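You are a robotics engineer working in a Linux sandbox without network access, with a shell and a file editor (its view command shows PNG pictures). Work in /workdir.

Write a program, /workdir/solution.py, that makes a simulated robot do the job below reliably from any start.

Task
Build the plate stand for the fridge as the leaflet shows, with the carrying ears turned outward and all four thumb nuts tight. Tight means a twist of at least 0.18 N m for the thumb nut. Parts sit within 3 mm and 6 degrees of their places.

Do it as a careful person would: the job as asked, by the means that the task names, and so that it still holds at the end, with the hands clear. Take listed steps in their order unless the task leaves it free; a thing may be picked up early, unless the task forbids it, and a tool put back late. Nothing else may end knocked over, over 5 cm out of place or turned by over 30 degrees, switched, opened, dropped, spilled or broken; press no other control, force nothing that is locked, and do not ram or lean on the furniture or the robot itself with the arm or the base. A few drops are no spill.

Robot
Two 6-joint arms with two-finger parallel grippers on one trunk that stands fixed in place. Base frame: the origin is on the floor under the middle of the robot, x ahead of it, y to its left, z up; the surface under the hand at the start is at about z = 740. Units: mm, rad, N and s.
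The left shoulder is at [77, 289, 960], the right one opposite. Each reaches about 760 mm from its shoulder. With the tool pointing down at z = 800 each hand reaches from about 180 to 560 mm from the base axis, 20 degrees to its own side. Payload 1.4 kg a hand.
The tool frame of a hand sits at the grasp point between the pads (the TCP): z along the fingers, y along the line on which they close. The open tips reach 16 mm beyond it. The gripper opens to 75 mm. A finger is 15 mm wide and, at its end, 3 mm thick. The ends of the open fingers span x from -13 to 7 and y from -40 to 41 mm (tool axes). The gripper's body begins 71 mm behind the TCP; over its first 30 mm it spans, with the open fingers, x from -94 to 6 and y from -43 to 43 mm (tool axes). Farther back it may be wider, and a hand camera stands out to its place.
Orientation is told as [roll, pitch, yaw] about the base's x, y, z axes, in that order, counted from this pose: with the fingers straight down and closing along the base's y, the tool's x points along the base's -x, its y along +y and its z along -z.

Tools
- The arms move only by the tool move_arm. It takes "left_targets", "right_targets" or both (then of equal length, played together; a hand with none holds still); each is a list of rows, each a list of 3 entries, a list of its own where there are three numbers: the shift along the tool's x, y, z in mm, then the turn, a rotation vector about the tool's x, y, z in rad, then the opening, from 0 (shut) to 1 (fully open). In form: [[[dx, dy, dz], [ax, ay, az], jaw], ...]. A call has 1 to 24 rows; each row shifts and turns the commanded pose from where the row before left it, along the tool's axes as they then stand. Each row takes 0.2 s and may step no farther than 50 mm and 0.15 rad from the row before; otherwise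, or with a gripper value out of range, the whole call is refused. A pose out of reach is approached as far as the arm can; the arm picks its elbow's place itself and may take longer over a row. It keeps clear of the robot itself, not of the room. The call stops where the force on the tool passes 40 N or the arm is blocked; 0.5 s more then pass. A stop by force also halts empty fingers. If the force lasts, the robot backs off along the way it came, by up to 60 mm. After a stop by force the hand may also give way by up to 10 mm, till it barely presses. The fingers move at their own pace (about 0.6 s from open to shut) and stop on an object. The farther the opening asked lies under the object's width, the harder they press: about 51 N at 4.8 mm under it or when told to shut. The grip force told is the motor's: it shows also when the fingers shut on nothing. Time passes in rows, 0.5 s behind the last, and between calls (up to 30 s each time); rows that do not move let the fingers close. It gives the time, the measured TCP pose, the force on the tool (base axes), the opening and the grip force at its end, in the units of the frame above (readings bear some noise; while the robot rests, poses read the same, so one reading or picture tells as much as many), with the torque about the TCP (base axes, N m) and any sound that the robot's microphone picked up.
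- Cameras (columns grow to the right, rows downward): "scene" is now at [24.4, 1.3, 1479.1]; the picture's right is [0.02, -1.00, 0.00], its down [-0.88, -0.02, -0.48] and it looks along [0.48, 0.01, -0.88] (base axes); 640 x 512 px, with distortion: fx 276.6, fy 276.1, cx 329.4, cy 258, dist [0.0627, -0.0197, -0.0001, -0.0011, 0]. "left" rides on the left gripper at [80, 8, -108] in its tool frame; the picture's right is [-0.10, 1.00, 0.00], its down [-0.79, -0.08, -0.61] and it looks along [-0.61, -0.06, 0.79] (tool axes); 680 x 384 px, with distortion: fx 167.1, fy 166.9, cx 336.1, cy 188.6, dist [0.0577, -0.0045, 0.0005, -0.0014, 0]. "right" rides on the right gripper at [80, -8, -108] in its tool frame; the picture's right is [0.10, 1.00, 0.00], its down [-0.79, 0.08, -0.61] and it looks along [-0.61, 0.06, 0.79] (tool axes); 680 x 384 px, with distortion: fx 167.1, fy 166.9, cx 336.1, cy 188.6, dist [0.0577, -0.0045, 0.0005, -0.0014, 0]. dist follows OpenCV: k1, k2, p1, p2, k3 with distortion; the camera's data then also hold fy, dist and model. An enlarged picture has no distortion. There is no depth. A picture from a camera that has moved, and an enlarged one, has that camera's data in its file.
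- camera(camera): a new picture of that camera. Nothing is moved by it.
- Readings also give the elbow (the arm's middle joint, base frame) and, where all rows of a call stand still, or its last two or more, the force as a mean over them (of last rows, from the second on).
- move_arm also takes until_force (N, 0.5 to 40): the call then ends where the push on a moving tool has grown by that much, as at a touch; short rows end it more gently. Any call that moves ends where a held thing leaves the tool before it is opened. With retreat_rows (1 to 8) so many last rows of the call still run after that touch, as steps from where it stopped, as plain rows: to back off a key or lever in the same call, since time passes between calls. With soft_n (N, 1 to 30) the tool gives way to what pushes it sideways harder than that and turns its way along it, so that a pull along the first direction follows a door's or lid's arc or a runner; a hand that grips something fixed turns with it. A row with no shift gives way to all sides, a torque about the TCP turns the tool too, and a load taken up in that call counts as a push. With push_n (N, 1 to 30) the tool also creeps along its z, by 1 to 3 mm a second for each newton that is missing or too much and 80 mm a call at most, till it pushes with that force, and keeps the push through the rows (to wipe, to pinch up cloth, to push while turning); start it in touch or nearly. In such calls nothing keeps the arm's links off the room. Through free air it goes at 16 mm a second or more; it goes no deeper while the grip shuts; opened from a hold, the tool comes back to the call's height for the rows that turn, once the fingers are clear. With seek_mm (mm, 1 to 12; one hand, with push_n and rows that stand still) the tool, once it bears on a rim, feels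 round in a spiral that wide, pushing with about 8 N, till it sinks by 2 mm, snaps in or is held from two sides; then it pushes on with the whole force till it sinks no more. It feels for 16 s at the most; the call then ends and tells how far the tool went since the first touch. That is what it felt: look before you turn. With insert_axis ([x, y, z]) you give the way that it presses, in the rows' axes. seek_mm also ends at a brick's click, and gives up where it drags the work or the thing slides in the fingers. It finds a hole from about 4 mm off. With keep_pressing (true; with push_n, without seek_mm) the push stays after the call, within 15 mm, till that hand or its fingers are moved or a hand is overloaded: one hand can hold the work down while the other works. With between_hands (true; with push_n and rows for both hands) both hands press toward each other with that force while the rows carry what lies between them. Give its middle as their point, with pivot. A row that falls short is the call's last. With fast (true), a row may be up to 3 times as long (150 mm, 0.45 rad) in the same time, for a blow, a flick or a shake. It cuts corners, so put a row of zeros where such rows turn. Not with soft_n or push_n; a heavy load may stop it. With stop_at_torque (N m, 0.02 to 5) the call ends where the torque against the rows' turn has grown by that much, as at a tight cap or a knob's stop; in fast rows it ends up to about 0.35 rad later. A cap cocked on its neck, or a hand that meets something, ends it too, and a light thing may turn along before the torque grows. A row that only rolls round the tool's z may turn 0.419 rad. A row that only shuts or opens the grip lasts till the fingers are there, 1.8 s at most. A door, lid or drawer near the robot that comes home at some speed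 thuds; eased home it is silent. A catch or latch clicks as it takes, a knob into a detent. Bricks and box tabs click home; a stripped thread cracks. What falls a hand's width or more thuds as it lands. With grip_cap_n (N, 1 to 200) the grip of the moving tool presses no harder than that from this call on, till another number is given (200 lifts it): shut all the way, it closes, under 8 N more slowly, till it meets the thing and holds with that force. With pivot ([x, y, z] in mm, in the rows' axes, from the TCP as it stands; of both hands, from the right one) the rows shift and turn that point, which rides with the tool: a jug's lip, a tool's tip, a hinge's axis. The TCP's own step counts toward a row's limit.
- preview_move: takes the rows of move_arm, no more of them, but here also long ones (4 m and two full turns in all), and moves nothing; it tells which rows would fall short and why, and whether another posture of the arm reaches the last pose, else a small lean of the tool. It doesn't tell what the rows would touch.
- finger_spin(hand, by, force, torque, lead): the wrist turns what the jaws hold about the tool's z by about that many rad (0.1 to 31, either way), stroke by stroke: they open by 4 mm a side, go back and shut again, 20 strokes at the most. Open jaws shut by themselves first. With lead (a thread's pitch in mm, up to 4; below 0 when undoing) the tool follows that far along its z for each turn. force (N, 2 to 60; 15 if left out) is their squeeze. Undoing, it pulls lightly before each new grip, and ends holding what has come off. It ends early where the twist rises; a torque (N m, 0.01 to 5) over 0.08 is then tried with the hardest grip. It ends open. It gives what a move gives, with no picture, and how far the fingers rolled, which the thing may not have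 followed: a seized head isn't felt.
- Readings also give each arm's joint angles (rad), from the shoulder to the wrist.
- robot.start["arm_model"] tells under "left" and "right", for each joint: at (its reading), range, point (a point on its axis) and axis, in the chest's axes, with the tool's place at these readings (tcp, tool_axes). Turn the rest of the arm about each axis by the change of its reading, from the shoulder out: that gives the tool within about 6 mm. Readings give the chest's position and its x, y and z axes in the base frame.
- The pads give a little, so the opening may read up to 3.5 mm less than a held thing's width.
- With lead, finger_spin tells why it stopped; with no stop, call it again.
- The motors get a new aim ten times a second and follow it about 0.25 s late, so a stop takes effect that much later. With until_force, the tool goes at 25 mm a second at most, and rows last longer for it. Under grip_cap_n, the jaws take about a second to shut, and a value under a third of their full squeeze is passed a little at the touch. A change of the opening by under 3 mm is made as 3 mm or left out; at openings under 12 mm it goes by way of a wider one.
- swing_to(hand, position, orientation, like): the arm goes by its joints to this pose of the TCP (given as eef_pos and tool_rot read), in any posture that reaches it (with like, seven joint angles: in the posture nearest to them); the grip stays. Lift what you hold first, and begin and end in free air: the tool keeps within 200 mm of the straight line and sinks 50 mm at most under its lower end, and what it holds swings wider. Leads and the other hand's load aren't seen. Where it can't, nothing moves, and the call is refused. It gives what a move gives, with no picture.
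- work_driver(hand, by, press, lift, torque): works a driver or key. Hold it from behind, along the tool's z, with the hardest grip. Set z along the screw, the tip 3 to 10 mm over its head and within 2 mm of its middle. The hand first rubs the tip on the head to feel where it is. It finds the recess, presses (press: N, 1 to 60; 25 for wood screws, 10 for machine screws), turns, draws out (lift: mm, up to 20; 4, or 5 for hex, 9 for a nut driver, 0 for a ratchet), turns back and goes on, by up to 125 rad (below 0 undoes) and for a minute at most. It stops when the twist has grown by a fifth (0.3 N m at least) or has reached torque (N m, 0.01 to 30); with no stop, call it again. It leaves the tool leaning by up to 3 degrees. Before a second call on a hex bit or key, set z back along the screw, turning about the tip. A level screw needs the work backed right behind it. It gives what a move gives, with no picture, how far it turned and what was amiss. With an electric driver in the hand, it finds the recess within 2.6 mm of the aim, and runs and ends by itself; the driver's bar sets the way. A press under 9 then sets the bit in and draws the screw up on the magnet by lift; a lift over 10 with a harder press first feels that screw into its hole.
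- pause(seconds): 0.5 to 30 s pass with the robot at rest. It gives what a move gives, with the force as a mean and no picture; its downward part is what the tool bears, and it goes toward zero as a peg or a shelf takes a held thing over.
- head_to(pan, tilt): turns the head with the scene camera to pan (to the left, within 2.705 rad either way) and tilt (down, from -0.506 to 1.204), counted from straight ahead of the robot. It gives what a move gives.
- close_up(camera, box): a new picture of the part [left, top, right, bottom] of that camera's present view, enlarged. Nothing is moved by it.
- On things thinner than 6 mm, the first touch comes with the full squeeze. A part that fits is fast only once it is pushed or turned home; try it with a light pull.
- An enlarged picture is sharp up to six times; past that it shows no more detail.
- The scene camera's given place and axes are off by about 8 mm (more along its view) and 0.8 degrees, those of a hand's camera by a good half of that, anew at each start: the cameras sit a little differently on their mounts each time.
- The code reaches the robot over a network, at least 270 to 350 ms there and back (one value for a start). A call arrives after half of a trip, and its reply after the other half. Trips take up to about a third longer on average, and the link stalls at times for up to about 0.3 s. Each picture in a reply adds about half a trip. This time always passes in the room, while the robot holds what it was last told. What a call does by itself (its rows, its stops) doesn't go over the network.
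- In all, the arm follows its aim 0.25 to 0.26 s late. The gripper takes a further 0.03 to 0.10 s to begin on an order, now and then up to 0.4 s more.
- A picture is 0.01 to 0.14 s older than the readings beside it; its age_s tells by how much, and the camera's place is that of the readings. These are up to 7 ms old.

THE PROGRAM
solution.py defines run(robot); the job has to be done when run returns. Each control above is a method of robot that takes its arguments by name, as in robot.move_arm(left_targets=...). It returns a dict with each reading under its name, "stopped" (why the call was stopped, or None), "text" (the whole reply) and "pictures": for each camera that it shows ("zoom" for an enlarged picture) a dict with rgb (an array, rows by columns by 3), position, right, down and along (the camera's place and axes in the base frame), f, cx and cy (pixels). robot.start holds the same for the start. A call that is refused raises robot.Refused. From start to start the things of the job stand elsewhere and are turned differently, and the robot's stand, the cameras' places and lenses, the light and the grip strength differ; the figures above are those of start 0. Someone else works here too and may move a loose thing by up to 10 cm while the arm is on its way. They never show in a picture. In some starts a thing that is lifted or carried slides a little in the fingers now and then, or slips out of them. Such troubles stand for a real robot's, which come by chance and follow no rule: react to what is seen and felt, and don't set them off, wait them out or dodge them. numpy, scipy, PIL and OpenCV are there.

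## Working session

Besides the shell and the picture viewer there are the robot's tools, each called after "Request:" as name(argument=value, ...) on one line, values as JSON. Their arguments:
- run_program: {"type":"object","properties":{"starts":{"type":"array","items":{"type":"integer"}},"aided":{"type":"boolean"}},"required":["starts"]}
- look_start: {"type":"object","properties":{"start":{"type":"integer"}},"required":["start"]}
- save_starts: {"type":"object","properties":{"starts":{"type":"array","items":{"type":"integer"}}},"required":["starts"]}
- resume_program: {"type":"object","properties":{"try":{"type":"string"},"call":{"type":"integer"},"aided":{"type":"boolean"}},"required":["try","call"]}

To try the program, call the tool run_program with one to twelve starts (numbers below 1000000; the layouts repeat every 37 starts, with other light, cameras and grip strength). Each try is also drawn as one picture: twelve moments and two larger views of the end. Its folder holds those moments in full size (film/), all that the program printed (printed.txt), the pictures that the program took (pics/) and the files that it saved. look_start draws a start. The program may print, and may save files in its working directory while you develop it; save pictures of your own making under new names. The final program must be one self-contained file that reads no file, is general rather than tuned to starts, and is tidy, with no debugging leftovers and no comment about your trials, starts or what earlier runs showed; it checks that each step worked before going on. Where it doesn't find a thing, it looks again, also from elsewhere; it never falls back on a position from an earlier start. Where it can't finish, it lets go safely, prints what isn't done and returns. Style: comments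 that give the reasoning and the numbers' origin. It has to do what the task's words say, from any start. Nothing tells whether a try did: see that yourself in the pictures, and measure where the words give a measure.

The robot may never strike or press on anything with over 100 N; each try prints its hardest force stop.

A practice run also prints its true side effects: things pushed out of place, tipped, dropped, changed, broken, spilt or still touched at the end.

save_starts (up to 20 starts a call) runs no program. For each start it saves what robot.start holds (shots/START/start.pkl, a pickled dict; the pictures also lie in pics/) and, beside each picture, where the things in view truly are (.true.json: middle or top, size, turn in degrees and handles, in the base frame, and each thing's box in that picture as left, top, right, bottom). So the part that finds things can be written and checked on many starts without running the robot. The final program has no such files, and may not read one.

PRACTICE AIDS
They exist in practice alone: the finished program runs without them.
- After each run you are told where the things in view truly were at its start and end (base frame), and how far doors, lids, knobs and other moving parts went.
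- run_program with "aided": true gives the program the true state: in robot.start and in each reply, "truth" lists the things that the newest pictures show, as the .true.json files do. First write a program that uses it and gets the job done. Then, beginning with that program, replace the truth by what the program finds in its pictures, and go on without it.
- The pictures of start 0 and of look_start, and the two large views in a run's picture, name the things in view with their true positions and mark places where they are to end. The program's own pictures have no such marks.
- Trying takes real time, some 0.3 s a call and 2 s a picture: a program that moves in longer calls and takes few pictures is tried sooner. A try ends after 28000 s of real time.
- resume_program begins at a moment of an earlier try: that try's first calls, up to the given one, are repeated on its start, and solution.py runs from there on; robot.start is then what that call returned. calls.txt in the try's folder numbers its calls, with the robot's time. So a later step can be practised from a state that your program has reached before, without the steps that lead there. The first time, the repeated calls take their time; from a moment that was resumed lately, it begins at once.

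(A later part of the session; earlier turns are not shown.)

```bash
cd /workdir; cat p/70_planning.py | sed -n 1,330p
```

```text
# ---------------------------------------------------------------------------------- planning

MARGIN = 16.0  # kept from everything on long moves: the arm trails by up to 1 cm, and things are known to 5 mm
SLACK = 0.03  # kept from the joints' ends, so that the commands can lead (rad)
BACK = 65.0  # a hand looks at a part from this far before it takes it
LIFT = 25.0  # a part goes straight up this far, off its peg or rails, before it is carried
OWN_GAP = 5.0  # kept from the mounting plate on top of all else, as the robot changes any row that would touch it
SHOVE_GAP = 4.0  # the jaws' opening when they push a part along
HAND_BOX = np.array([(-94, -70, -150), (104, 70, TIP)])
HAND_BALLS = np.array([(-5, 0, -5, 25), (-25, 0, -45, 42), (-44, 0, -90, 62), (35, 0, -118, 25), (88, 0, -118, 32)])


def apart(A, B):
    """How far the hand's ends are moved from one tool pose to another."""
    return norm(put(A, HAND_BOX) - put(B, HAND_BOX), axis=-1).max(-1)


def hand_points(opening, dense=False):
    """The hand's corners in the tool's frame, the fingers' first; if dense, points between them too."""
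    groups = [put(Y, s.corners) for s in FINGER for Y in (shift(y=opening / 2), MIRROR @ shift(y=opening / 2))]
    groups += [s.corners for s in PALM]
    if dense:
        groups = [(a + b) / 2 for g in groups for a, b in itertools.combinations_with_replacement(g, 2)]
    return np.vstack(groups)


def box_gap(box, points):
    return np.maximum(box.lo - points, points - box.hi).max(-1)


def hand_gap(points, opening):
    """How far points in the tool's frame are from the hand, at least."""
    beside = np.column_stack([points[:, 0], abs(points[:, 1]) - opening / 2, points[:, 2]])
    return np.min([(p @ s.planes[:, :3].T + s.planes[:, 3]).max(1)
                   for p, solids in ((beside, FINGER), (points, PALM)) for s in solids], axis=0)


def arm_balls(frames):
    """Balls (n, 8, 4) that cover forearm and wrist, sized from pictures of the arm."""
    elbow, pitch, wrist, tool = (frame[..., :3, 3] for frame in frames)
    centres = [elbow + s * (pitch - elbow) for s in (0, 0.25, 0.5, 0.75, 1)]
    centres += [(pitch + wrist) / 2, wrist, put(frames[2], [(-10, 0, 60)])[..., 0, :]]
    radii = np.broadcast_to([45, 45, 45, 45, 45, 45, 55, 42], tool.shape[:-1] + (8,))
    return np.concatenate([np.stack(centres, -2), radii[..., None]], -1)


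def own_gap(frames):
    """With the wrist bent and rolled far, the camera comes to the hand's own forearm."""
    camera = put(frames[3], PALM[3].corners.mean(0, keepdims=True))
    return norm(camera - arm_balls(frames)[:, 3:5, :3], axis=2).min(1) - 72


def plate_gap(arm, q, opening):
    """How far the hand keeps from the mounting plate by the joints' readings, which the robot itself goes by."""
    T = forward(arm.sign, q - arm.offsets)
    gap, near = np.full(len(T), 99.0), (T[:, 0, 3] < 350) & (T[:, 2, 3] < 1000)
    corners = put(T[near], hand_points(opening))
    edges = T[near, None, :3, 3] * (0, 1, 0) + [(PLATE.hi[0], y, z) for y in range(-144, 145, 12) for z in (PLATE.lo[2], PLATE.hi[2])]
    edges = put(inv(T[near]), edges.clip(PLATE.lo, PLATE.hi))
    gap[near] = np.minimum(box_gap(PLATE, corners).min(1), hand_gap(edges.reshape(-1, 3), opening).reshape(edges.shape[:2]).min(1))
    return gap - OWN_GAP


def behind_plate(arm, T, point):
    """For tool poses T: whether the mounting plate hides a point on the table from the hand's camera, or nearly."""
    eye = (T @ arm.rig.cal.mounts[arm.side])[..., :3, 3]
    share = ((eye[..., 2:] - PLATE.hi[2]) / np.maximum(eye[..., 2:] - point[2], 1)).clip(0)
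    return box_gap(PLATE, eye + share * (point - eye)) < 10


def put_balls(T, rows):
    return np.concatenate([put(T, rows[:, :3]), np.broadcast_to(rows[:, 3:], (*T.shape[:-2], len(rows), 1))], -1)


def arms_gap(arms, postures):
    """How far the two arms keep from each other, in postures whose arrays broadcast."""
    a, b = (np.concatenate([arm_balls(frames), put_balls(frames[3], HAND_BALLS)], -2)
            for frames in (arm.frames(q) for arm, q in zip(arms, postures)))
    a, b = a[..., :, None, :], b[..., None, :, :]
    return (norm(a[..., :3] - b[..., :3], axis=-1) - a[..., 3] - b[..., 3]).min((-1, -2))


def row_of_balls(a, b, radius=4):
    return np.insert(np.linspace(a, b, int(norm(np.subtract(a, b)) / 12)), 3, radius, axis=1)


JOINT_WEIGHTS = np.array([1, 1, 1, 0.6, 0.5, 0.3])


def leg(a, b):
    """Postures from a (left out) to b, 25 mrad apart at most."""
    return np.linspace(a, b, 2 + int(abs(b - a).max() / 0.025))[1:]


def by_stops(stops, free):
    """The shortest free way from the first posture to the second through any of the others."""
    cost = norm((stops[:, None] - stops) * JOINT_WEIGHTS, axis=2) + 0.25
    checked = set()
    for _ in range(100):
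        distance, before = dijkstra(cost, indices=1, return_predecessors=True)
        if np.isinf(distance[0]):
            break
        way = [0]
        while way[-1] != 1:
            way.append(before[way[-1]])
        # The legs at the ends are the likeliest to be blocked.
        for i, j in sorted(set(zip(way, way[1:])) - checked, key=min):
            if not free(leg(stops[i], stops[j])).all():
                cost[i, j] = cost[j, i] = np.inf
                break
            checked.add((i, j))
        else:
            return stops[way]
    return None


def by_trees(stops, free):
    """A free way from the first posture to the second, by random trees that grow from both till they meet."""
    def grow(tree, target):
        branch = min(tree, key=lambda way: norm((way[-1] - target) * JOINT_WEIGHTS))
        steps = leg(branch[-1], target)
        count = np.r_[free(steps), False].argmin()
        if count:
            tree.append([*branch, steps[count - 1]])
        return count, count == len(steps)

    random, trees = np.random.default_rng(0), [[[end]] for end in stops[:2]]
    for _ in range(1000):
        tree, other = sorted(trees, key=lambda t: len(t) * random.random())
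        near = tree[random.integers(len(tree))][-1] if random.random() < 0.8 else random.choice(stops)
        if grow(tree, near + random.normal(size=6) * random.choice((0.04, 0.1, 0.25)) / JOINT_WEIGHTS)[0] \
                and grow(other, tree[-1][-1])[1]:
            rough = trees[0][-1] + trees[1][-1][-2::-1]
            way, k = rough[:1], 0
            while k < len(rough) - 1:
                k = next((j for j in range(len(rough) - 1, k + 1, -1) if free(leg(rough[k], rough[j])).all()), k + 1)
                way.append(rough[k])
            return np.array(way)
    return None


class Room:
    """All that an arm has to keep clear of: the furniture, some things, and perhaps the other arm."""

    def __init__(self, chart, things, other=None, posture=None, failed=()):
        self.chart, self.things, self.failed = chart, things, failed
        small = [np.zeros((3, 4))] + [balls(*thing) for thing in things]  # the tree below needs three balls at least
        if chart.leaflet is not None:
            small += [row_of_balls((x, y, TABLE), (x + LEAN * CARD, y, TABLE + CARD)) for x, y in chart.leaflet]
        # The head's mast and the shoulders, with room for the distance that the robot keeps from itself.
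        self.large = np.array([(0, 0, z, 70) for z in range(850, 1400, 70)]
                              + [(60, y, z, r) for y in (300, -300) for z, r in ((880, 50), (950, 70))])
        if other is not None:
            frames = other.frames(other.q if posture is None else posture)
            small.append(np.insert(put(frames[3], hand_points(other.opening, True)), 3, 4 if posture is None else 0, axis=1))
            self.large = np.vstack([self.large, arm_balls(frames)])
        self.small = np.vstack(small)
        self.tree = cKDTree(self.small[:, :3])

    def reluctance(self, T):
        """A cost for tool poses that are like ones in which a step has failed."""
        return sum(4 * ramp(apart(T, pose), 60, 10) for pose in self.failed)

    def furniture_gap(self, points):
        """How far points are from the large balls, the leaflet and what stands beside the table."""
        x, y, z = np.moveaxis(points, -1, 0)
        low, high = self.chart.sides
        # Beyond the table's sides there may be a wall, or someone else's things.
        gap = np.minimum(y - low, high - y) + 15
        if self.chart.leaflet is not None:
            (x0, y0), (x1, y1) = self.chart.leaflet
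            before = x0 + (x1 - x0) * (y - y0) / (y1 - y0) + LEAN * (z - TABLE) - x
            gap = np.minimum(gap, np.max([before, y0 - y, y - y1, z - TABLE - CARD], axis=0))
        return np.minimum(gap, (norm(points[..., None, :] - self.large[:, :3], axis=-1) - self.large[:, 3]).min(-1))

    def ball_gap(self, rows, floor=True):
        """How far balls (n, k, 4) keep from everything, for each n."""
        centres, radii = rows[..., :3], rows[..., 3]
        distance, nearest = self.tree.query(centres, k=3)
        gap = np.min([(distance - self.small[nearest, 3]).min(-1), self.furniture_gap(centres), box_gap(PLATE, centres) - OWN_GAP], axis=0)
        if floor:
            gap = np.minimum(gap, centres[..., 2] - self.chart.height(centres))
        return (gap - radii).min(-1)

    def clearance(self, arm, q, opening, load=None, dig=0.0):
        """How far the arm in postures q (n, 6) keeps from everything, up to 30 mm; -99 out of reach.

        The fingertips may come `dig` mm nearer to the floor than that.
        """
        out = np.full(len(q), -99.0)
        valid = arm.slack(q) > SLACK
        if not valid.any():
            return out
        frames = arm.frames(q[valid])
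        T, body, corners = frames[3], arm_balls(frames), hand_points(opening)
        points = put(T, corners)
        floor = points[..., 2] - self.chart.height(points) + dig * (corners[:, 2] > -11)
        gap = np.minimum(np.minimum(floor, self.furniture_gap(points)).min(1), self.ball_gap(body[:, 2:])).clip(None, 30)
        gap = np.where(own_gap(frames) < 0, -99, np.minimum(gap, plate_gap(arm, q[valid], opening)))
        near = self.small[cKDTree(T[:, :3, 3]).query(self.small[:, :3])[0] < 210]
        local = put(inv(T), near[:, :3])
        n, m = np.nonzero(((local > HAND_BOX[0] - 35) & (local < HAND_BOX[1] + 35)).all(2) & (gap > -5)[:, None])
        np.minimum.at(gap, n, hand_gap(local[n, m], opening) - near[m, 3])
        if load is not None:
            gap = np.minimum(gap, self.ball_gap(put_balls(T, load)))
        out[valid] = gap
        return out

    def route(self, arm, goal):
        """Postures that lead to the goal posture by a free way; None if there is none."""
        opening, load = max(arm.opening, arm.jaw), arm.load
        ends = np.array([arm.q, goal])
        poses, gaps = arm.frames(ends)[3], self.clearance(arm, ends, opening, load)
        stops = [np.r_[end[0], 0, 1.2, 0.5, np.pi / 2, roll] for end in ends for roll in (0, *ends[:, 5])]
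        for T in poses:
            outward = np.r_[unit(T[:2, 3] - (60, 300 * arm.sign)), 0]
            for up, inward, pitch in itertools.product((30, 65, 105, 150, 200, 260), (0, 60, 140, -60), (0, 0.5)):
                via = twist(np.r_[0, 0, 0, pitch * np.cross(outward, UP)]) @ T
                via[:3, 3] = T[:3, 3] + up * UP - inward * outward
                stops.append(arm.solve(via))
            stops += [arm.solve(T @ shift(z=-back)) for back in (30, 70)]

        for search_way, margin, widening in ((by_stops, MARGIN, 0.2), (by_stops, MARGIN, 0.06),
                                             (by_trees, MARGIN, 0.1), (by_trees, 0.6 * MARGIN, 0.03)):
            def free(q):
                # Next to its ends a way may be as tight as they are.
                gone = apart(arm.frames(np.nan_to_num(q))[3][:, None], poses)
                needed = np.minimum(margin, (gaps.clip(-20) - 2.5 + widening * gone).min(1))
                return self.clearance(arm, q, opening, load) >= needed

            way = search_way(np.vstack([ends, np.array(stops)[free(np.array(stops))]]), free)
            if way is not None:
                return way[1:]
        return None

    def access(self, arm, T, width, spare=7.0):
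        """What it costs to bring the hand, open by `spare` mm a side, to each of the tool poses T,
        and the poses from which to do it: straight back along the fingers, or straight up."""
        cost, before = np.full(len(T), np.inf), T.copy()
        q, opening = arm.solve(T), width + 2 * spare
        gap = self.clearance(arm, q, opening, dig=9)
        index = np.flatnonzero(gap > 0)
        gap = np.minimum(gap[index], self.clearance(arm, q[index], width + spare / 2, dig=9) + 2)
        for extra, direction in ((0, -T[index, :3, 2]), (0.3, UP)):
            way = np.repeat(T[None, index], 4, 0)
            way[..., :3, 3] += np.array([0.15, 0.35, 0.65, 1])[:, None, None] * BACK * direction
            postures = arm.solve(way)
            gaps = self.clearance(arm, postures.reshape(-1, 6), opening, dig=9).reshape(4, -1)
            least = np.minimum(gap, np.minimum(gaps[:3].min(0), gaps[3] - 5))
            reach = np.minimum(arm.slack(postures[3]), arm.slack(q[index]))
            total = np.where(least > 0, extra + (np.maximum(8 - least, 0) / 3) ** 2 + 1.5 * ramp(reach, 0.25, 0) ** 2, np.inf)
            better = total < cost[index]
            cost[index[better]], before[index[better]] = total[better], way[3, better]
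        return cost, before


class Choice:
    """For one arm and each grip of a kind: the least cost, and the tool's poses that go with it."""

    def __init__(self, cost, **poses):
        """The arguments have a first axis of alternatives; the best of them is kept."""
        best, grips = cost.argmin(0), np.arange(cost.shape[1])
        self.cost = cost[best, grips]
        self.poses = {name: value[best, grips] for name, value in poses.items()}

    def __getitem__(self, g):
        return {name: value[g] for name, value in self.poses.items()}


def takes(room, arm, part, grips, letting_go=False, tried=()):
    """How an arm can take a resting part by each of the grips, or let go of one that it has put there.

    The more tool poses have been `tried` for a look, the more one like the last is preferred.
    """
    X = np.repeat((part.X @ part.kind.same)[:, None], len(grips), 1)
    T = X @ np.array([grip.release @ grip.held if letting_go else grip.pose for grip in grips])
    cost, before = np.full(T.shape[:2], np.inf), T.copy()
    lifted = arm.slack(arm.solve(shift(z=LIFT) @ T)) > SLACK
    for span in {grip.span for grip in grips}:
        which = lifted & (T[..., 2, 2] < 0.1) & [grip.span == span for grip in grips]
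        cost[which], before[which] = room.access(arm, T[which], span)
    # Rails and pegs on the mats show as clutter; a fingertip shouldn't land on any.
    for g, grip in enumerate(grips):
        tips = put(T[:, g], [(x, y * (grip.span / 2 + d), TIP) for x in (-6, 6) for y in (1, -1) for d in (2, 9)])
        cost[:, g] += 3 * (room.chart.read(room.chart.clutter, tips) & (tips[..., 2] < TABLE + 2 * MAT)).mean(1)
        cost[:, g] += grip.cost * (not letting_go)
    cost += 3 * behind_plate(arm, before, part.centre) + room.reluctance(T)
    if tried:
        cost += 1.5 * len(tried) ** 2 * ramp(apart(T, tried[-1]), 10, 40)
    return Choice(cost, part=X, tool=T, before=before)


def board_shown(room, arm, T, stand):
    """The share of the board's rim that a hand's camera has in view when the tool is at T."""
    rim = put(stand, [(x, y, BOARD_TOP) for x in np.linspace(-135, 135, 10) for y in (-75, 75)])
    camera = T @ arm.rig.cal.mounts[arm.side]
    local = put(inv(camera), rim)
    return np.mean((abs(local[:, :2]) < local[:, 2:]).all(1) & ~hidden(camera[:3, 3], rim, room.things, -0.5))


def fits(room, arm, kind, stand, place, grips):
    """How an arm can bring a part to its place in the stand. `room` has the stand in it.

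    Besides the poses it tells how high over its place the part is clear of all, and from what
    height it has to slide down the rod by itself because the hand can go no lower.
    """
    upright = kind.same[kind.same[:, 2, 2] > 0]
    X = np.repeat((stand @ place @ upright)[:, None], len(grips), 1)
    T = X @ np.array([grip.held for grip in grips])
    cost, before, (clear, drop) = np.full(T.shape[:2], np.inf), T.copy(), np.zeros((2, *T.shape[:2]))
    top = ROD_TOP - place[2, 3]
    lifts = np.r_[np.arange(0, top, 12), top + 10, top + MARGIN + 6]
    for g, grip in enumerate(grips):
        twin = next(k for k, other in enumerate(grips) if other.final == grip.final and (other.held == grip.held).all())
        if twin < g:
            for table in (cost, T, before, clear, drop):
                table[:, g] = table[:, twin]
        if twin < g or not grip.final:
            continue
        q = arm.solve(np.array([shift(z=lift) for lift in lifts])[:, None] @ T[:, g])
        reach = arm.slack(q)
        turns = np.flatnonzero(reach[len(lifts) // 2 if kind is RING else -2] > SLACK)
        if kind is NUT:  # the wrist has to roll a quarter turn on from there
            rolled = [arm.slack(arm.solve(T[turns, g] @ turn(2, roll))) for roll in (0.5, 1.0, 1.6)]
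            turns = turns[np.min(rolled, axis=0) > SLACK]
        if not len(turns):
            continue
        gaps = room.clearance(arm, q[:, turns].reshape(-1, 6), grip.width + 8).reshape(len(lifts), -1)
        for k, s in enumerate(turns):
            free = np.flatnonzero(gaps[:, k] > -99)
```

```bash
cd /workdir; sed -n '/SHOVE/,/TROUBLE in travel/p' runs/029_start58/log.txt | cut -c1-700; sed -n 28,36p runs/029_start58/calls.txt | cut -c1-600; sed -n 330,613p p/70_planning.py
```

```text
[28 t85] TEXT SHOVE True bar [165.26 236.9  751.5 ] [ 35.   -60.62   0.  ] left [165.26 236.9  758.42] [-0.26  0.45 -0.85]
[29 t96]  travel left [186.42 200.23 827.48] off [-0.91  1.09  1.21]
[30 t99]  straight [169.44 229.65 772.06] off [-4.78  2.44  3.03] 1.4 deg F [-1.  -1.1  1.7]
[32 t105]  straight [221.42 139.61 827.48] off [-69.37  97.44 -60.24] 11.6 deg F [  5.7 -10.1  13.8]
[33 t107]    TEXT swing_to time: 106.7 | left_eef_pos: [156.9, 243.1, 775.5] | left_contact_force: [0.6, -0.3, 2.7] | left_wrist_torque: [-0.13, -0.3, -0.07] | left_opening: 3.6 | left_gripper_force: 0.0 | right_eef_pos: [332.0, -395.6, 1188.2] | right_contact_force: [0.1, 0.7, -0.1] | right_wrist_torque: [0.03, 0.0, -0.03] | right_opening: 75.0 | right_gripper_force: 0.0 |  | stops so far: 1 | stopped (left hand): the arm was blocked (hand on the robot's body); the commanded pose is now the measured one
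[34 t109]    TEXT move_arm time: 109.2 | left_eef_pos: [166.9, 246.0, 794.8] | left_contact_force: [3.7, -1.2, 7.2] | left_wrist_torque: [-0.31, -0.11, 0.05] | left_opening: 74.4 | left_gripper_force: 0.1 | right_eef_pos: [332.0, -395.7, 1188.2] | right_contact_force: [0.5, 0.5, -0.7] | right_wrist_torque: [0.01, -0.04, -0.01] | right_opening: 75.0 | right_gripper_force: 0.1 | left joints allow a turn about the tool's z of: [0.175, 0.0] |  | stops so far: 2 | stopped in row 2 (left hand): the arm was blocked (hand on the robot's body); the commanded pose is now the measured one
[34 t109]    TROUBLE in travel a move was stopped: stopped in row 2 (left hand): the arm was blocked (hand on the robot's body); the commanded pose is now the measured one [0.16 0.8  0.57 0.29 0.22 0.8 ]
28 85.8 s close_up
29 96.4 s move_arm
30 99.3 s move_arm
31 103.8 s move_arm
32 105.1 s move_arm
33 106.7 s swing_to
34 109.2 s move_arm
35 110.3 s swing_to
36 115.6 s move_arm
            free = np.flatnonzero(gaps[:, k] > -99)
            high = free[-1] if len(free) else 0
            blocked = np.flatnonzero(gaps[:high + 1, k] < (0.5 if kind in (RING, NUT, EAR) else 3))
            low = blocked[-1] + 1 if len(blocked) else 0
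            # Only a sleeve may slide, once it is well on its rod, and less far than would make it thud.
            if low == 0 or (kind in (SHORT, LONG) and low <= high and lifts[low] <= min(top - 25, 75)):
                clear[s, g], drop[s, g] = lifts[high], lifts[low]
                cost[s, g] = (lifts[low] / 40) ** 2 + 2 * ramp(reach[low:high + 1, s].min(), 0.25, 0) ** 2 \
                    + (max(8 - gaps[low + 1:high + 1, k].min(initial=8), 0) / 3) ** 2
        if kind is not NUT:  # which the hand leaves the way it came
            possible = np.flatnonzero(np.isfinite(cost[:, g]))
            T[possible, g, 2, 3] += drop[possible, g]
            leave, before[possible, g] = room.access(arm, T[possible, g], grip.width, spare=4)
            cost[possible, g] += 0.3 * leave
        if kind is EAR:  # from some sides, the bars hide all of the board
            for s in np.flatnonzero(np.isfinite(cost[:, g])):
                cost[s, g] += 3 * ramp(board_shown(room, arm, shift(z=top) @ T[s, g], stand), 0.35, 0.05)
    return Choice(cost + room.reluctance(X @ np.array([grip.held for grip in grips])), part=X, tool=T, before=before, clear=clear, drop=drop)


def rolling(arm, X, start, end, step, sink=0.0):
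    """Postures that turn a hand clockwise about a nut at X, from one angle to another, as it sinks by so many mm."""
    shares = eased(abs(end - start) / step)
    path = arm.solve(np.array([shift(z=-s * sink) @ X @ turn(2, -start - s * (end - start)) @ NUT.grips[0].held for s in shares]))
    if np.isnan(path).any():
        raise Trouble(f"the {arm.side} hand can't turn the nut")
    return path


def stroke(arm, X):
    """The clockwise angles between which a hand can turn about a nut at X, 3 rad at most and as far from its limits as can be."""
    angles = np.arange(-3.2, 3.21, 0.1)
    q = arm.solve(X @ turn(2, -angles) @ NUT.grips[0].held)
    here = abs(angles).argmin()
    room = np.where(own_gap(arm.frames(np.nan_to_num(q))) > 0, arm.slack(q), -1)
    ends = [(i, j) for i in range(here + 1) for j in range(here + 1, min(i + 31, len(angles)))]
    i, j = max(ends, key=lambda e: (e[1] - e[0]) * ramp(room[e[0]:e[1] + 1].min(), 0, 0.12) + room[e[0]:e[1] + 1].min())
    return angles[i], angles[j]


def on_level_ground(chart, points):
    """For rows of points: 0 if all lie on the bare table, MAT if all on a clear piece of mat, else NaN."""
    table = morph(chart.table & (1 - chart.mats), cv2.MORPH_ERODE, 5, 5)
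    mat = morph(chart.mats & (1 - chart.clutter), cv2.MORPH_ERODE, 7, 7)
    return np.where(chart.read(table, points).all(-1), 0, np.where(chart.read(mat, points).all(-1), MAT, np.nan))


def spots(room, kind, count):
    """Roomy, level places where a part can be put down the right way up, well spread over the table."""
    yaws = around(1) if kind.round else around(12)[:12 // len(kind.same)]
    X = np.array([shift(x, y, TABLE) @ turn(2, yaw) for x in range(220, 560, 20) for y in range(-480, 500, 20) for yaw in yaws])
    core = balls(kind.body, np.eye(4))
    X[:, 2, 3] += on_level_ground(room.chart, put(X, np.vstack([core[:, :3], kind.corners[::3]])))
    X = X[np.isfinite(X[:, 2, 3])]
    gap = room.ball_gap(put_balls(X, core), floor=False)
    X, gap = X[gap > 20], gap[gap > 20]
    # Near the middle both arms reach it.
    appeal, out = np.minimum(gap, 70) - 0.15 * norm(X[:, :2, 3] - (380, 0), axis=1), []
    while len(out) < count and (appeal > -np.inf).any():
        out.append(Part(kind, X[appeal.argmax()]))
        away = norm(put(X, kind.holes) - put(out[-1].X, kind.holes), axis=-1).max(-1)
        appeal = np.where(away < 50, -np.inf, appeal - 30 * ramp(away, 200, 50))
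    return out


class Onward:
    """What it costs to bring a part from a hand to any of its open places, for each arm and grip."""

    STOP = 3.0  # for putting it down and taking it anew
    HAND_OVER = 9.0  # for passing it to the other hand in the air
    EASY = 4.0  # a way that costs less than this is taken without looking further

    def __init__(self, room, arms, kind, stand, places):
        self.room, self.arms, self.kind, self.stops = room, arms, kind, None
        self.cost = {arm: np.min([fits(room, arm, kind, stand, place, kind.grips).cost for place in places], axis=0) for arm in arms}

    def allow_stops(self, more):
        """Lets it be put down on the way, twice at most, or handed over; `stops` gets the places with the cost from there."""
        if self.stops is None:
            places = more + spots(self.room, self.kind, 10)
            down, up = ([{arm: takes(self.room, arm, place, self.kind.grips, letting_go).cost for arm in self.arms}
                         for place in places] for letting_go in (True, False))
            for _ in range(2):
                rest = [self.STOP + min((take[arm] + self.cost[arm]).min() for arm in self.arms) for take in up]
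                self.cost = {arm: np.min([cost, *(d[arm] + r for d, r in zip(down, rest))], axis=0) for arm, cost in self.cost.items()}
            self.stops = [(place, r) for place, r in zip(places, rest) if np.isfinite(r)]
            self.in_one_hand = self.cost
            self.cost = {arm: np.minimum(self.cost[arm], self.HAND_OVER + self.cost[arm.rig.other(arm)].min()) for arm in self.arms}

    def add_stops(self, holder, grip):
        """Looks among many more spots for a few on which a hand can put the part down as it holds it."""
        places = (place for place in spots(self.room, self.kind, 80) if np.isfinite(takes(self.room, holder, place, [grip], True).cost[0]))
        for place in itertools.islice(places, 4):
            rest = min((takes(self.room, arm, place, self.kind.grips).cost + self.in_one_hand[arm]).min() for arm in self.arms)
            self.stops.append((place, self.STOP + rest))


def meeting(chart, things, giver, onward):
    """Where in the air one hand can pass its part to the other, for which each grip costs `onward`.

    Tells the part's pose there, the taking grip, and the taker's pose in the part's frame.
    """
    taker, kind = giver.rig.other(giver), giver.part.kind
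    turns = np.tile(np.eye(4), (1500, 1, 1))
    turns[:, :3, :3] = Rotation.random(len(turns), random_state=0).as_matrix()
    X = np.concatenate([shift(x, y, z) @ turns @ shift(*-kind.middle) for x in (330, 430) for y in (-70, 0, 70) for z in (1010, 1090)])

    def reach(arm, T):
        return np.minimum(arm.slack(arm.solve(T)), arm.slack(arm.solve(T @ shift(z=-BACK))))

    ease = reach(giver, X @ giver.hold)
    X, ease, options = X[ease > 0.12], ease[ease > 0.12], []
    for g in onward.argsort()[:24]:
        grip = kind.grips[g]
        for hold in kind.same @ grip.pose:
            # Each hand has to be clear of the other, with the open one anywhere on its way in or out.
            gap = min(hand_gap(put(inv(a) @ b @ shift(z=-back), hand_points(wide + 10, True)), narrow).min() for back in (0, 12, 30)
                      for a, b, narrow, wide in ((giver.hold, hold, giver.grip.width, grip.width), (hold, giver.hold, grip.width, giver.grip.width)))
            if gap > 4 and np.isfinite(onward[g]):
                both = np.minimum(ease, reach(taker, X @ hold))
                options += [(onward[g] + grip.cost + 3 * ramp(gap, 12, 4) + 4 * ramp(both[k], 0.5, 0), X[k], grip, hold)
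                            for k in np.argsort(-both)[:8] if both[k] > 0.12]
    for _, pose, grip, hold in sorted(options, key=lambda option: option[0])[:200]:
        qa, qb = (arm.solve(pose @ h @ np.array([np.eye(4), shift(z=-BACK)])) for arm, h in ((giver, giver.hold), (taker, hold)))
        room = Room(chart, things)
        if min(room.clearance(giver, qa, FULL, giver.load).min(), room.clearance(taker, qb, FULL).min()) > MARGIN + 5 \
                and Room(chart, [], giver, qa[0]).clearance(taker, qb, grip.width + 10).min() > 2:
            return pose, grip, hold
    raise Trouble(f"the {kind.name} can't be passed from hand to hand")


def can_take(room, arms, part):
    return any(np.isfinite(takes(room, arm, part, part.kind.grips).cost).any() for arm in arms)


def shove_aims(room, arms, part):
    """Level pushes (direction, length) after which a part could be taken, the most promising first."""
    chart, kind, core, aims = room.chart, part.kind, balls(*part.thing), []
    # One that only leans on something will come to lie flat.
    R = upright(part.X) if tilt_of(part.X) < 0.9 else part.X.copy()
    R[:3, 3] = 0
    for angle, length in itertools.product(around(18), (35, 70, 110)):
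        way = np.array([np.cos(angle), np.sin(angle), 0])
        swept = put_balls(np.array([shift(*s * way) for s in np.linspace(10, length, 8)]), core)
        # It may slide or roll on for some way, and has to stay on the table.
        if room.ball_gap(swept, floor=False).min() > 3 and chart.read(chart.table, swept[-1, :, :3] + 25 * way).all():
            there = part.centre + length * way
            floor = chart.height(swept[-1]).max()
            cost = min(takes(room, arm, Part(kind, kind.resting(R, there, floor)), kind.grips).cost.min() for arm in arms)
            climb = max(0, floor - kind.bottom(part.X))
            aims.append((cost + length / 25 + climb / 4 + 30 * chart.read(chart.clutter, swept).mean(), way, length))
    return [aim[1:] for aim in sorted(aims, key=lambda aim: aim[0]) if np.isfinite(aim[0])]


def shove_plan(room, arms, part):
    """How nearly shut fingers can push or drag a part to where it can be taken; `room` doesn't have the part in it.

    Tells the arm, its tool's poses from before to after, how far the part goes, and whether it is
    dragged; None if there is no way.
    """
    core = balls(*part.thing)
    circle = np.column_stack([np.cos(around(12)), np.sin(around(12)), np.zeros(12)])
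    leans = [np.eye(4)] + [twist(np.r_[0, 0, 0, lean * axis]) for lean in (0.3, 0.55, 0.8) for axis in circle]
    attitudes = np.array([lean @ yaw @ DOWN for lean in leans for yaw in turn(2, around(12))])

    def best_stroke(tips, way, at_start):
        T, best = np.array([shift(*tip) @ attitudes @ shift(z=-TIP) for tip in tips]), (np.inf, None)
        for arm in arms:
            free = T[:, room.clearance(arm, arm.solve(T).reshape(-1, 6), SHOVE_GAP, dig=9).reshape(len(T), -1).min(0) > 5]
            if free.size:
                (start, before), (end, after) = at_start.access(arm, free[0], SHOVE_GAP, 0), room.access(arm, free[-1], SHOVE_GAP, 0)
                # A finger's broad side pushes best, and an upright one doesn't ride up on the part.
                cost = start + end + room.reluctance(free[0]) - 2 * abs(free[0, :, :3, 1] @ way) + 3 * free[0, :, 2, 2]
                k = cost.argmin()
                if cost[k] < best[0]:
                    best = cost[k], (arm, [before[k], *free[:, k], after[k]])
        return best[1]

    for way, length in shove_aims(room, arms, part)[:20]:
        behind = part.centre - np.arange(part.kind.size + 4)[:, None] * way
        rim = behind[(norm((behind[:, None] - core[:, :3])[..., :2], axis=2) < core[:, 3]).any(1)][-1]
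        tips = rim + np.linspace(-16, length - 4, 6)[:, None] * way
        tips[:, 2] = room.chart.height(tips[:, None] + 9 * circle).max(1) + 5
        plan = best_stroke(tips, way, Room(room.chart, [*room.things, part.thing]))
        dragging = plan is None
        if dragging:
            # With no room behind it, the fingertips press on its top.
            tips = part.centre + np.linspace(0, length, 6)[:, None] * way
            tips[:, 2] = (core[:, 2] + core[:, 3])[norm((core[:, :3] - part.centre)[:, :2], axis=1) < 10].max(initial=0) - 1
            plan = best_stroke(tips, way, room)
        if plan:
            return *plan, length * way, dragging
    return None


def viewpoints(room, arm, target, distance):
    """Free postures from which a hand's camera has the target 17 degrees off the fingers' way,
    which is clear of them, and the tool's poses in these."""
    eye = arm.rig.cal.mounts[arm.side][:3, 3] + distance * np.array([-np.sin(0.3), 0, np.cos(0.3)])
    T = shift(*target) @ np.array([turn(2, yaw) @ turn(1, -pitch) @ turn(2, roll) @ DOWN @ shift(*-eye)
                                   for yaw in around(18) for pitch in (0, 0.3, 0.6, 0.9) for roll in (0, 0.8, -0.8)])
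    q = arm.solve(T)
    free = (arm.slack(q) > 0.15) & (T[:, 0, 3] > 205) & (room.clearance(arm, q, FULL) > MARGIN + 10)
    return q[free], T[free]


def overreach(arms, X):
    """For stands at X: how far the worst rod's end lies beyond where a hand can turn a nut, fingers straight down."""
    rods, radii, beyond = put(X, [(*rod, 0) for rod in RODS]), np.arange(320.0, 420.0), []
    for arm in arms:
        shoulder = np.array([60, 300 * arm.sign, 0])
        T = np.array([shift(*shoulder) @ shift(r, 0, TABLE + ROD_TOP + 5) for r in radii]) @ NUT.grips[0].held
        beyond.append(norm((rods - shoulder)[..., :2], axis=-1) - radii[arm.slack(arm.solve(T)) > 0.05].max(initial=320))
    return np.min(beyond, axis=0).max(-1)


def stand_goals(chart, parts, arms, here):
    """Better places for the stand, on the bare table: the best first, each with the parts in its way."""
    X = np.array([shift(x, y, TABLE) @ turn(2, yaw_of(here) + yaw) for x in range(280, 440, 10)
                  for y in range(-140, 150, 10) for yaw in np.radians(np.arange(-100, 101, 10))])
    rim = np.array([(x, y, 0) for x in np.linspace(-135, 135, 10) for y in np.linspace(-75, 75, 6)])
    X = X[(on_level_ground(chart, put(X, rim)) == 0) & (overreach(arms, X) < overreach(arms, here) - 15)]
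    gaps = np.full((len(X), len(parts) + 1), 99.0)
    for k, part in enumerate(parts):
        core = balls(*part.thing)
        gaps[:, k] = (norm(np.maximum(abs(put(inv(X), core[:, :3])[..., :2]) - (135, 75), 0), axis=-1) - core[:, 3]).min(1)
    far, near = overreach(arms, X), put(X, [(*rod, 0) for rod in RODS])[..., 0].min(1)
    cost = (np.maximum(far + 40, 0) / 40) ** 2 + 10 * (far > 0) + (np.maximum(260 - near, 0) / 20) ** 2 \
        + (ramp(gaps, 60, 8) ** 2 + 4 * (gaps < 8)).sum(1)
    while np.isfinite(cost).any():
        best = cost.argmin()
        yield X[best], [part for part, gap in zip(parts, gaps[best]) if gap < 8]
        cost[norm(put(X, rim[[0, -1]]) - put(X[best], rim[[0, -1]]), axis=-1).max(-1) < 35] = np.inf


def carried(here, goal, lift, shares):
    """The stand's poses, lifted, on the way to the goal."""
    yaw = yaw_of(inv(here) @ goal)
    return np.array([shift(*(s * (goal - here)[:3, 3] + lift * UP)) @ here @ turn(2, s * yaw) for s in shares])


def carry_plan(chart, loose, group, arms, here, goal):
    """How both hands, on two rods that lie diagonally, carry the stand `group` to the goal: the lift,
    and for each arm its tool's poses in the stand's frame (holding, before, after). None if they can't."""
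    room, core = Room(chart, loose), np.vstack([balls(body, Y) for body, Y in group])
    # Low over the table, else over the flat parts, else over the standing sleeves.
    lift = next((h for h in (18, 45, 100) if room.ball_gap(put_balls(carried(here, goal, h, np.linspace(0, 1, 19)), core)).min() > 12), None)
    if lift is None:
        return None
    way = np.array([here, *carried(here, goal, lift, np.linspace(0, 1, 7)), goal])
    rooms = [Room(chart, loose + [(body, X @ Y) for body, Y in group]) for X in (here, goal)]
    filled = max(put(Y, body[0].corners)[:, 2].max() for body, Y in group)
    grips = [(turn(2, yaw) @ Grip((0, 0, z), 8, pitch).pose, (pitch / 60) ** 2 + z / 100) for yaw in around(24)
             for z in (ROD_TOP - 45, ROD_TOP - 9) if z > filled + 6 for pitch in (0, 20, 35, 50, 65)]

    def best_holds(arm, rod):
        G, cost = shift(*rod) @ np.array([G for G, _ in grips]), np.array([c for _, c in grips])
        q = arm.solve(way[:, None] @ G)
        reach = arm.slack(q).min(0)
        cost = cost + 3 * ramp(reach, 0.3, 0) ** 2
        keep = [k for k in cost.argsort() if reach[k] > 0.08][:40]
        G, cost, q = G[keep], cost[keep], q[:, keep]
        cost[room.clearance(arm, q.reshape(-1, 6), 8).reshape(q.shape[:2]).min(0) < MARGIN] = np.inf
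        (start, before), (end, after) = (r.access(arm, X @ G, 8) for r, X in zip(rooms, (here, goal)))
        cost += 0.3 * (start + end)
        keep = np.isfinite(cost)
        poses = np.stack([G, inv(here) @ before, inv(goal) @ after], 1)
        return cost[keep], np.concatenate([q, arm.solve(np.array([before, after]))])[:, keep], poses[keep]

    best = np.inf, None
    for rod, opposite in zip(RODS, RODS[::-1]):
        (cost_a, qa, poses_a), (cost_b, qb, poses_b) = best_holds(arms[0], rod), best_holds(arms[1], opposite)
        if len(cost_a) and len(cost_b):
            # All along the way, and while either hand comes or goes with the other one holding on.
            last = len(way) - 1
            pairs = [(k, k) for k in range(len(way))] + [(0, -2), (-2, 0), (last, -1), (-1, last)]
            gap = np.min([arms_gap(arms, (qa[i, :, None], qb[j, None])) for i, j in pairs], axis=0)
            cost = np.where(gap > 25, cost_a[:, None] + cost_b + 2 * ramp(gap, 70, 25), np.inf)
            i, j = np.unravel_index(cost.argmin(), cost.shape)
            if cost[i, j] < best[0]:
                best = cost[i, j], (lift, dict(zip(arms, (poses_a[i], poses_b[j]))))
    return best[1]
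```

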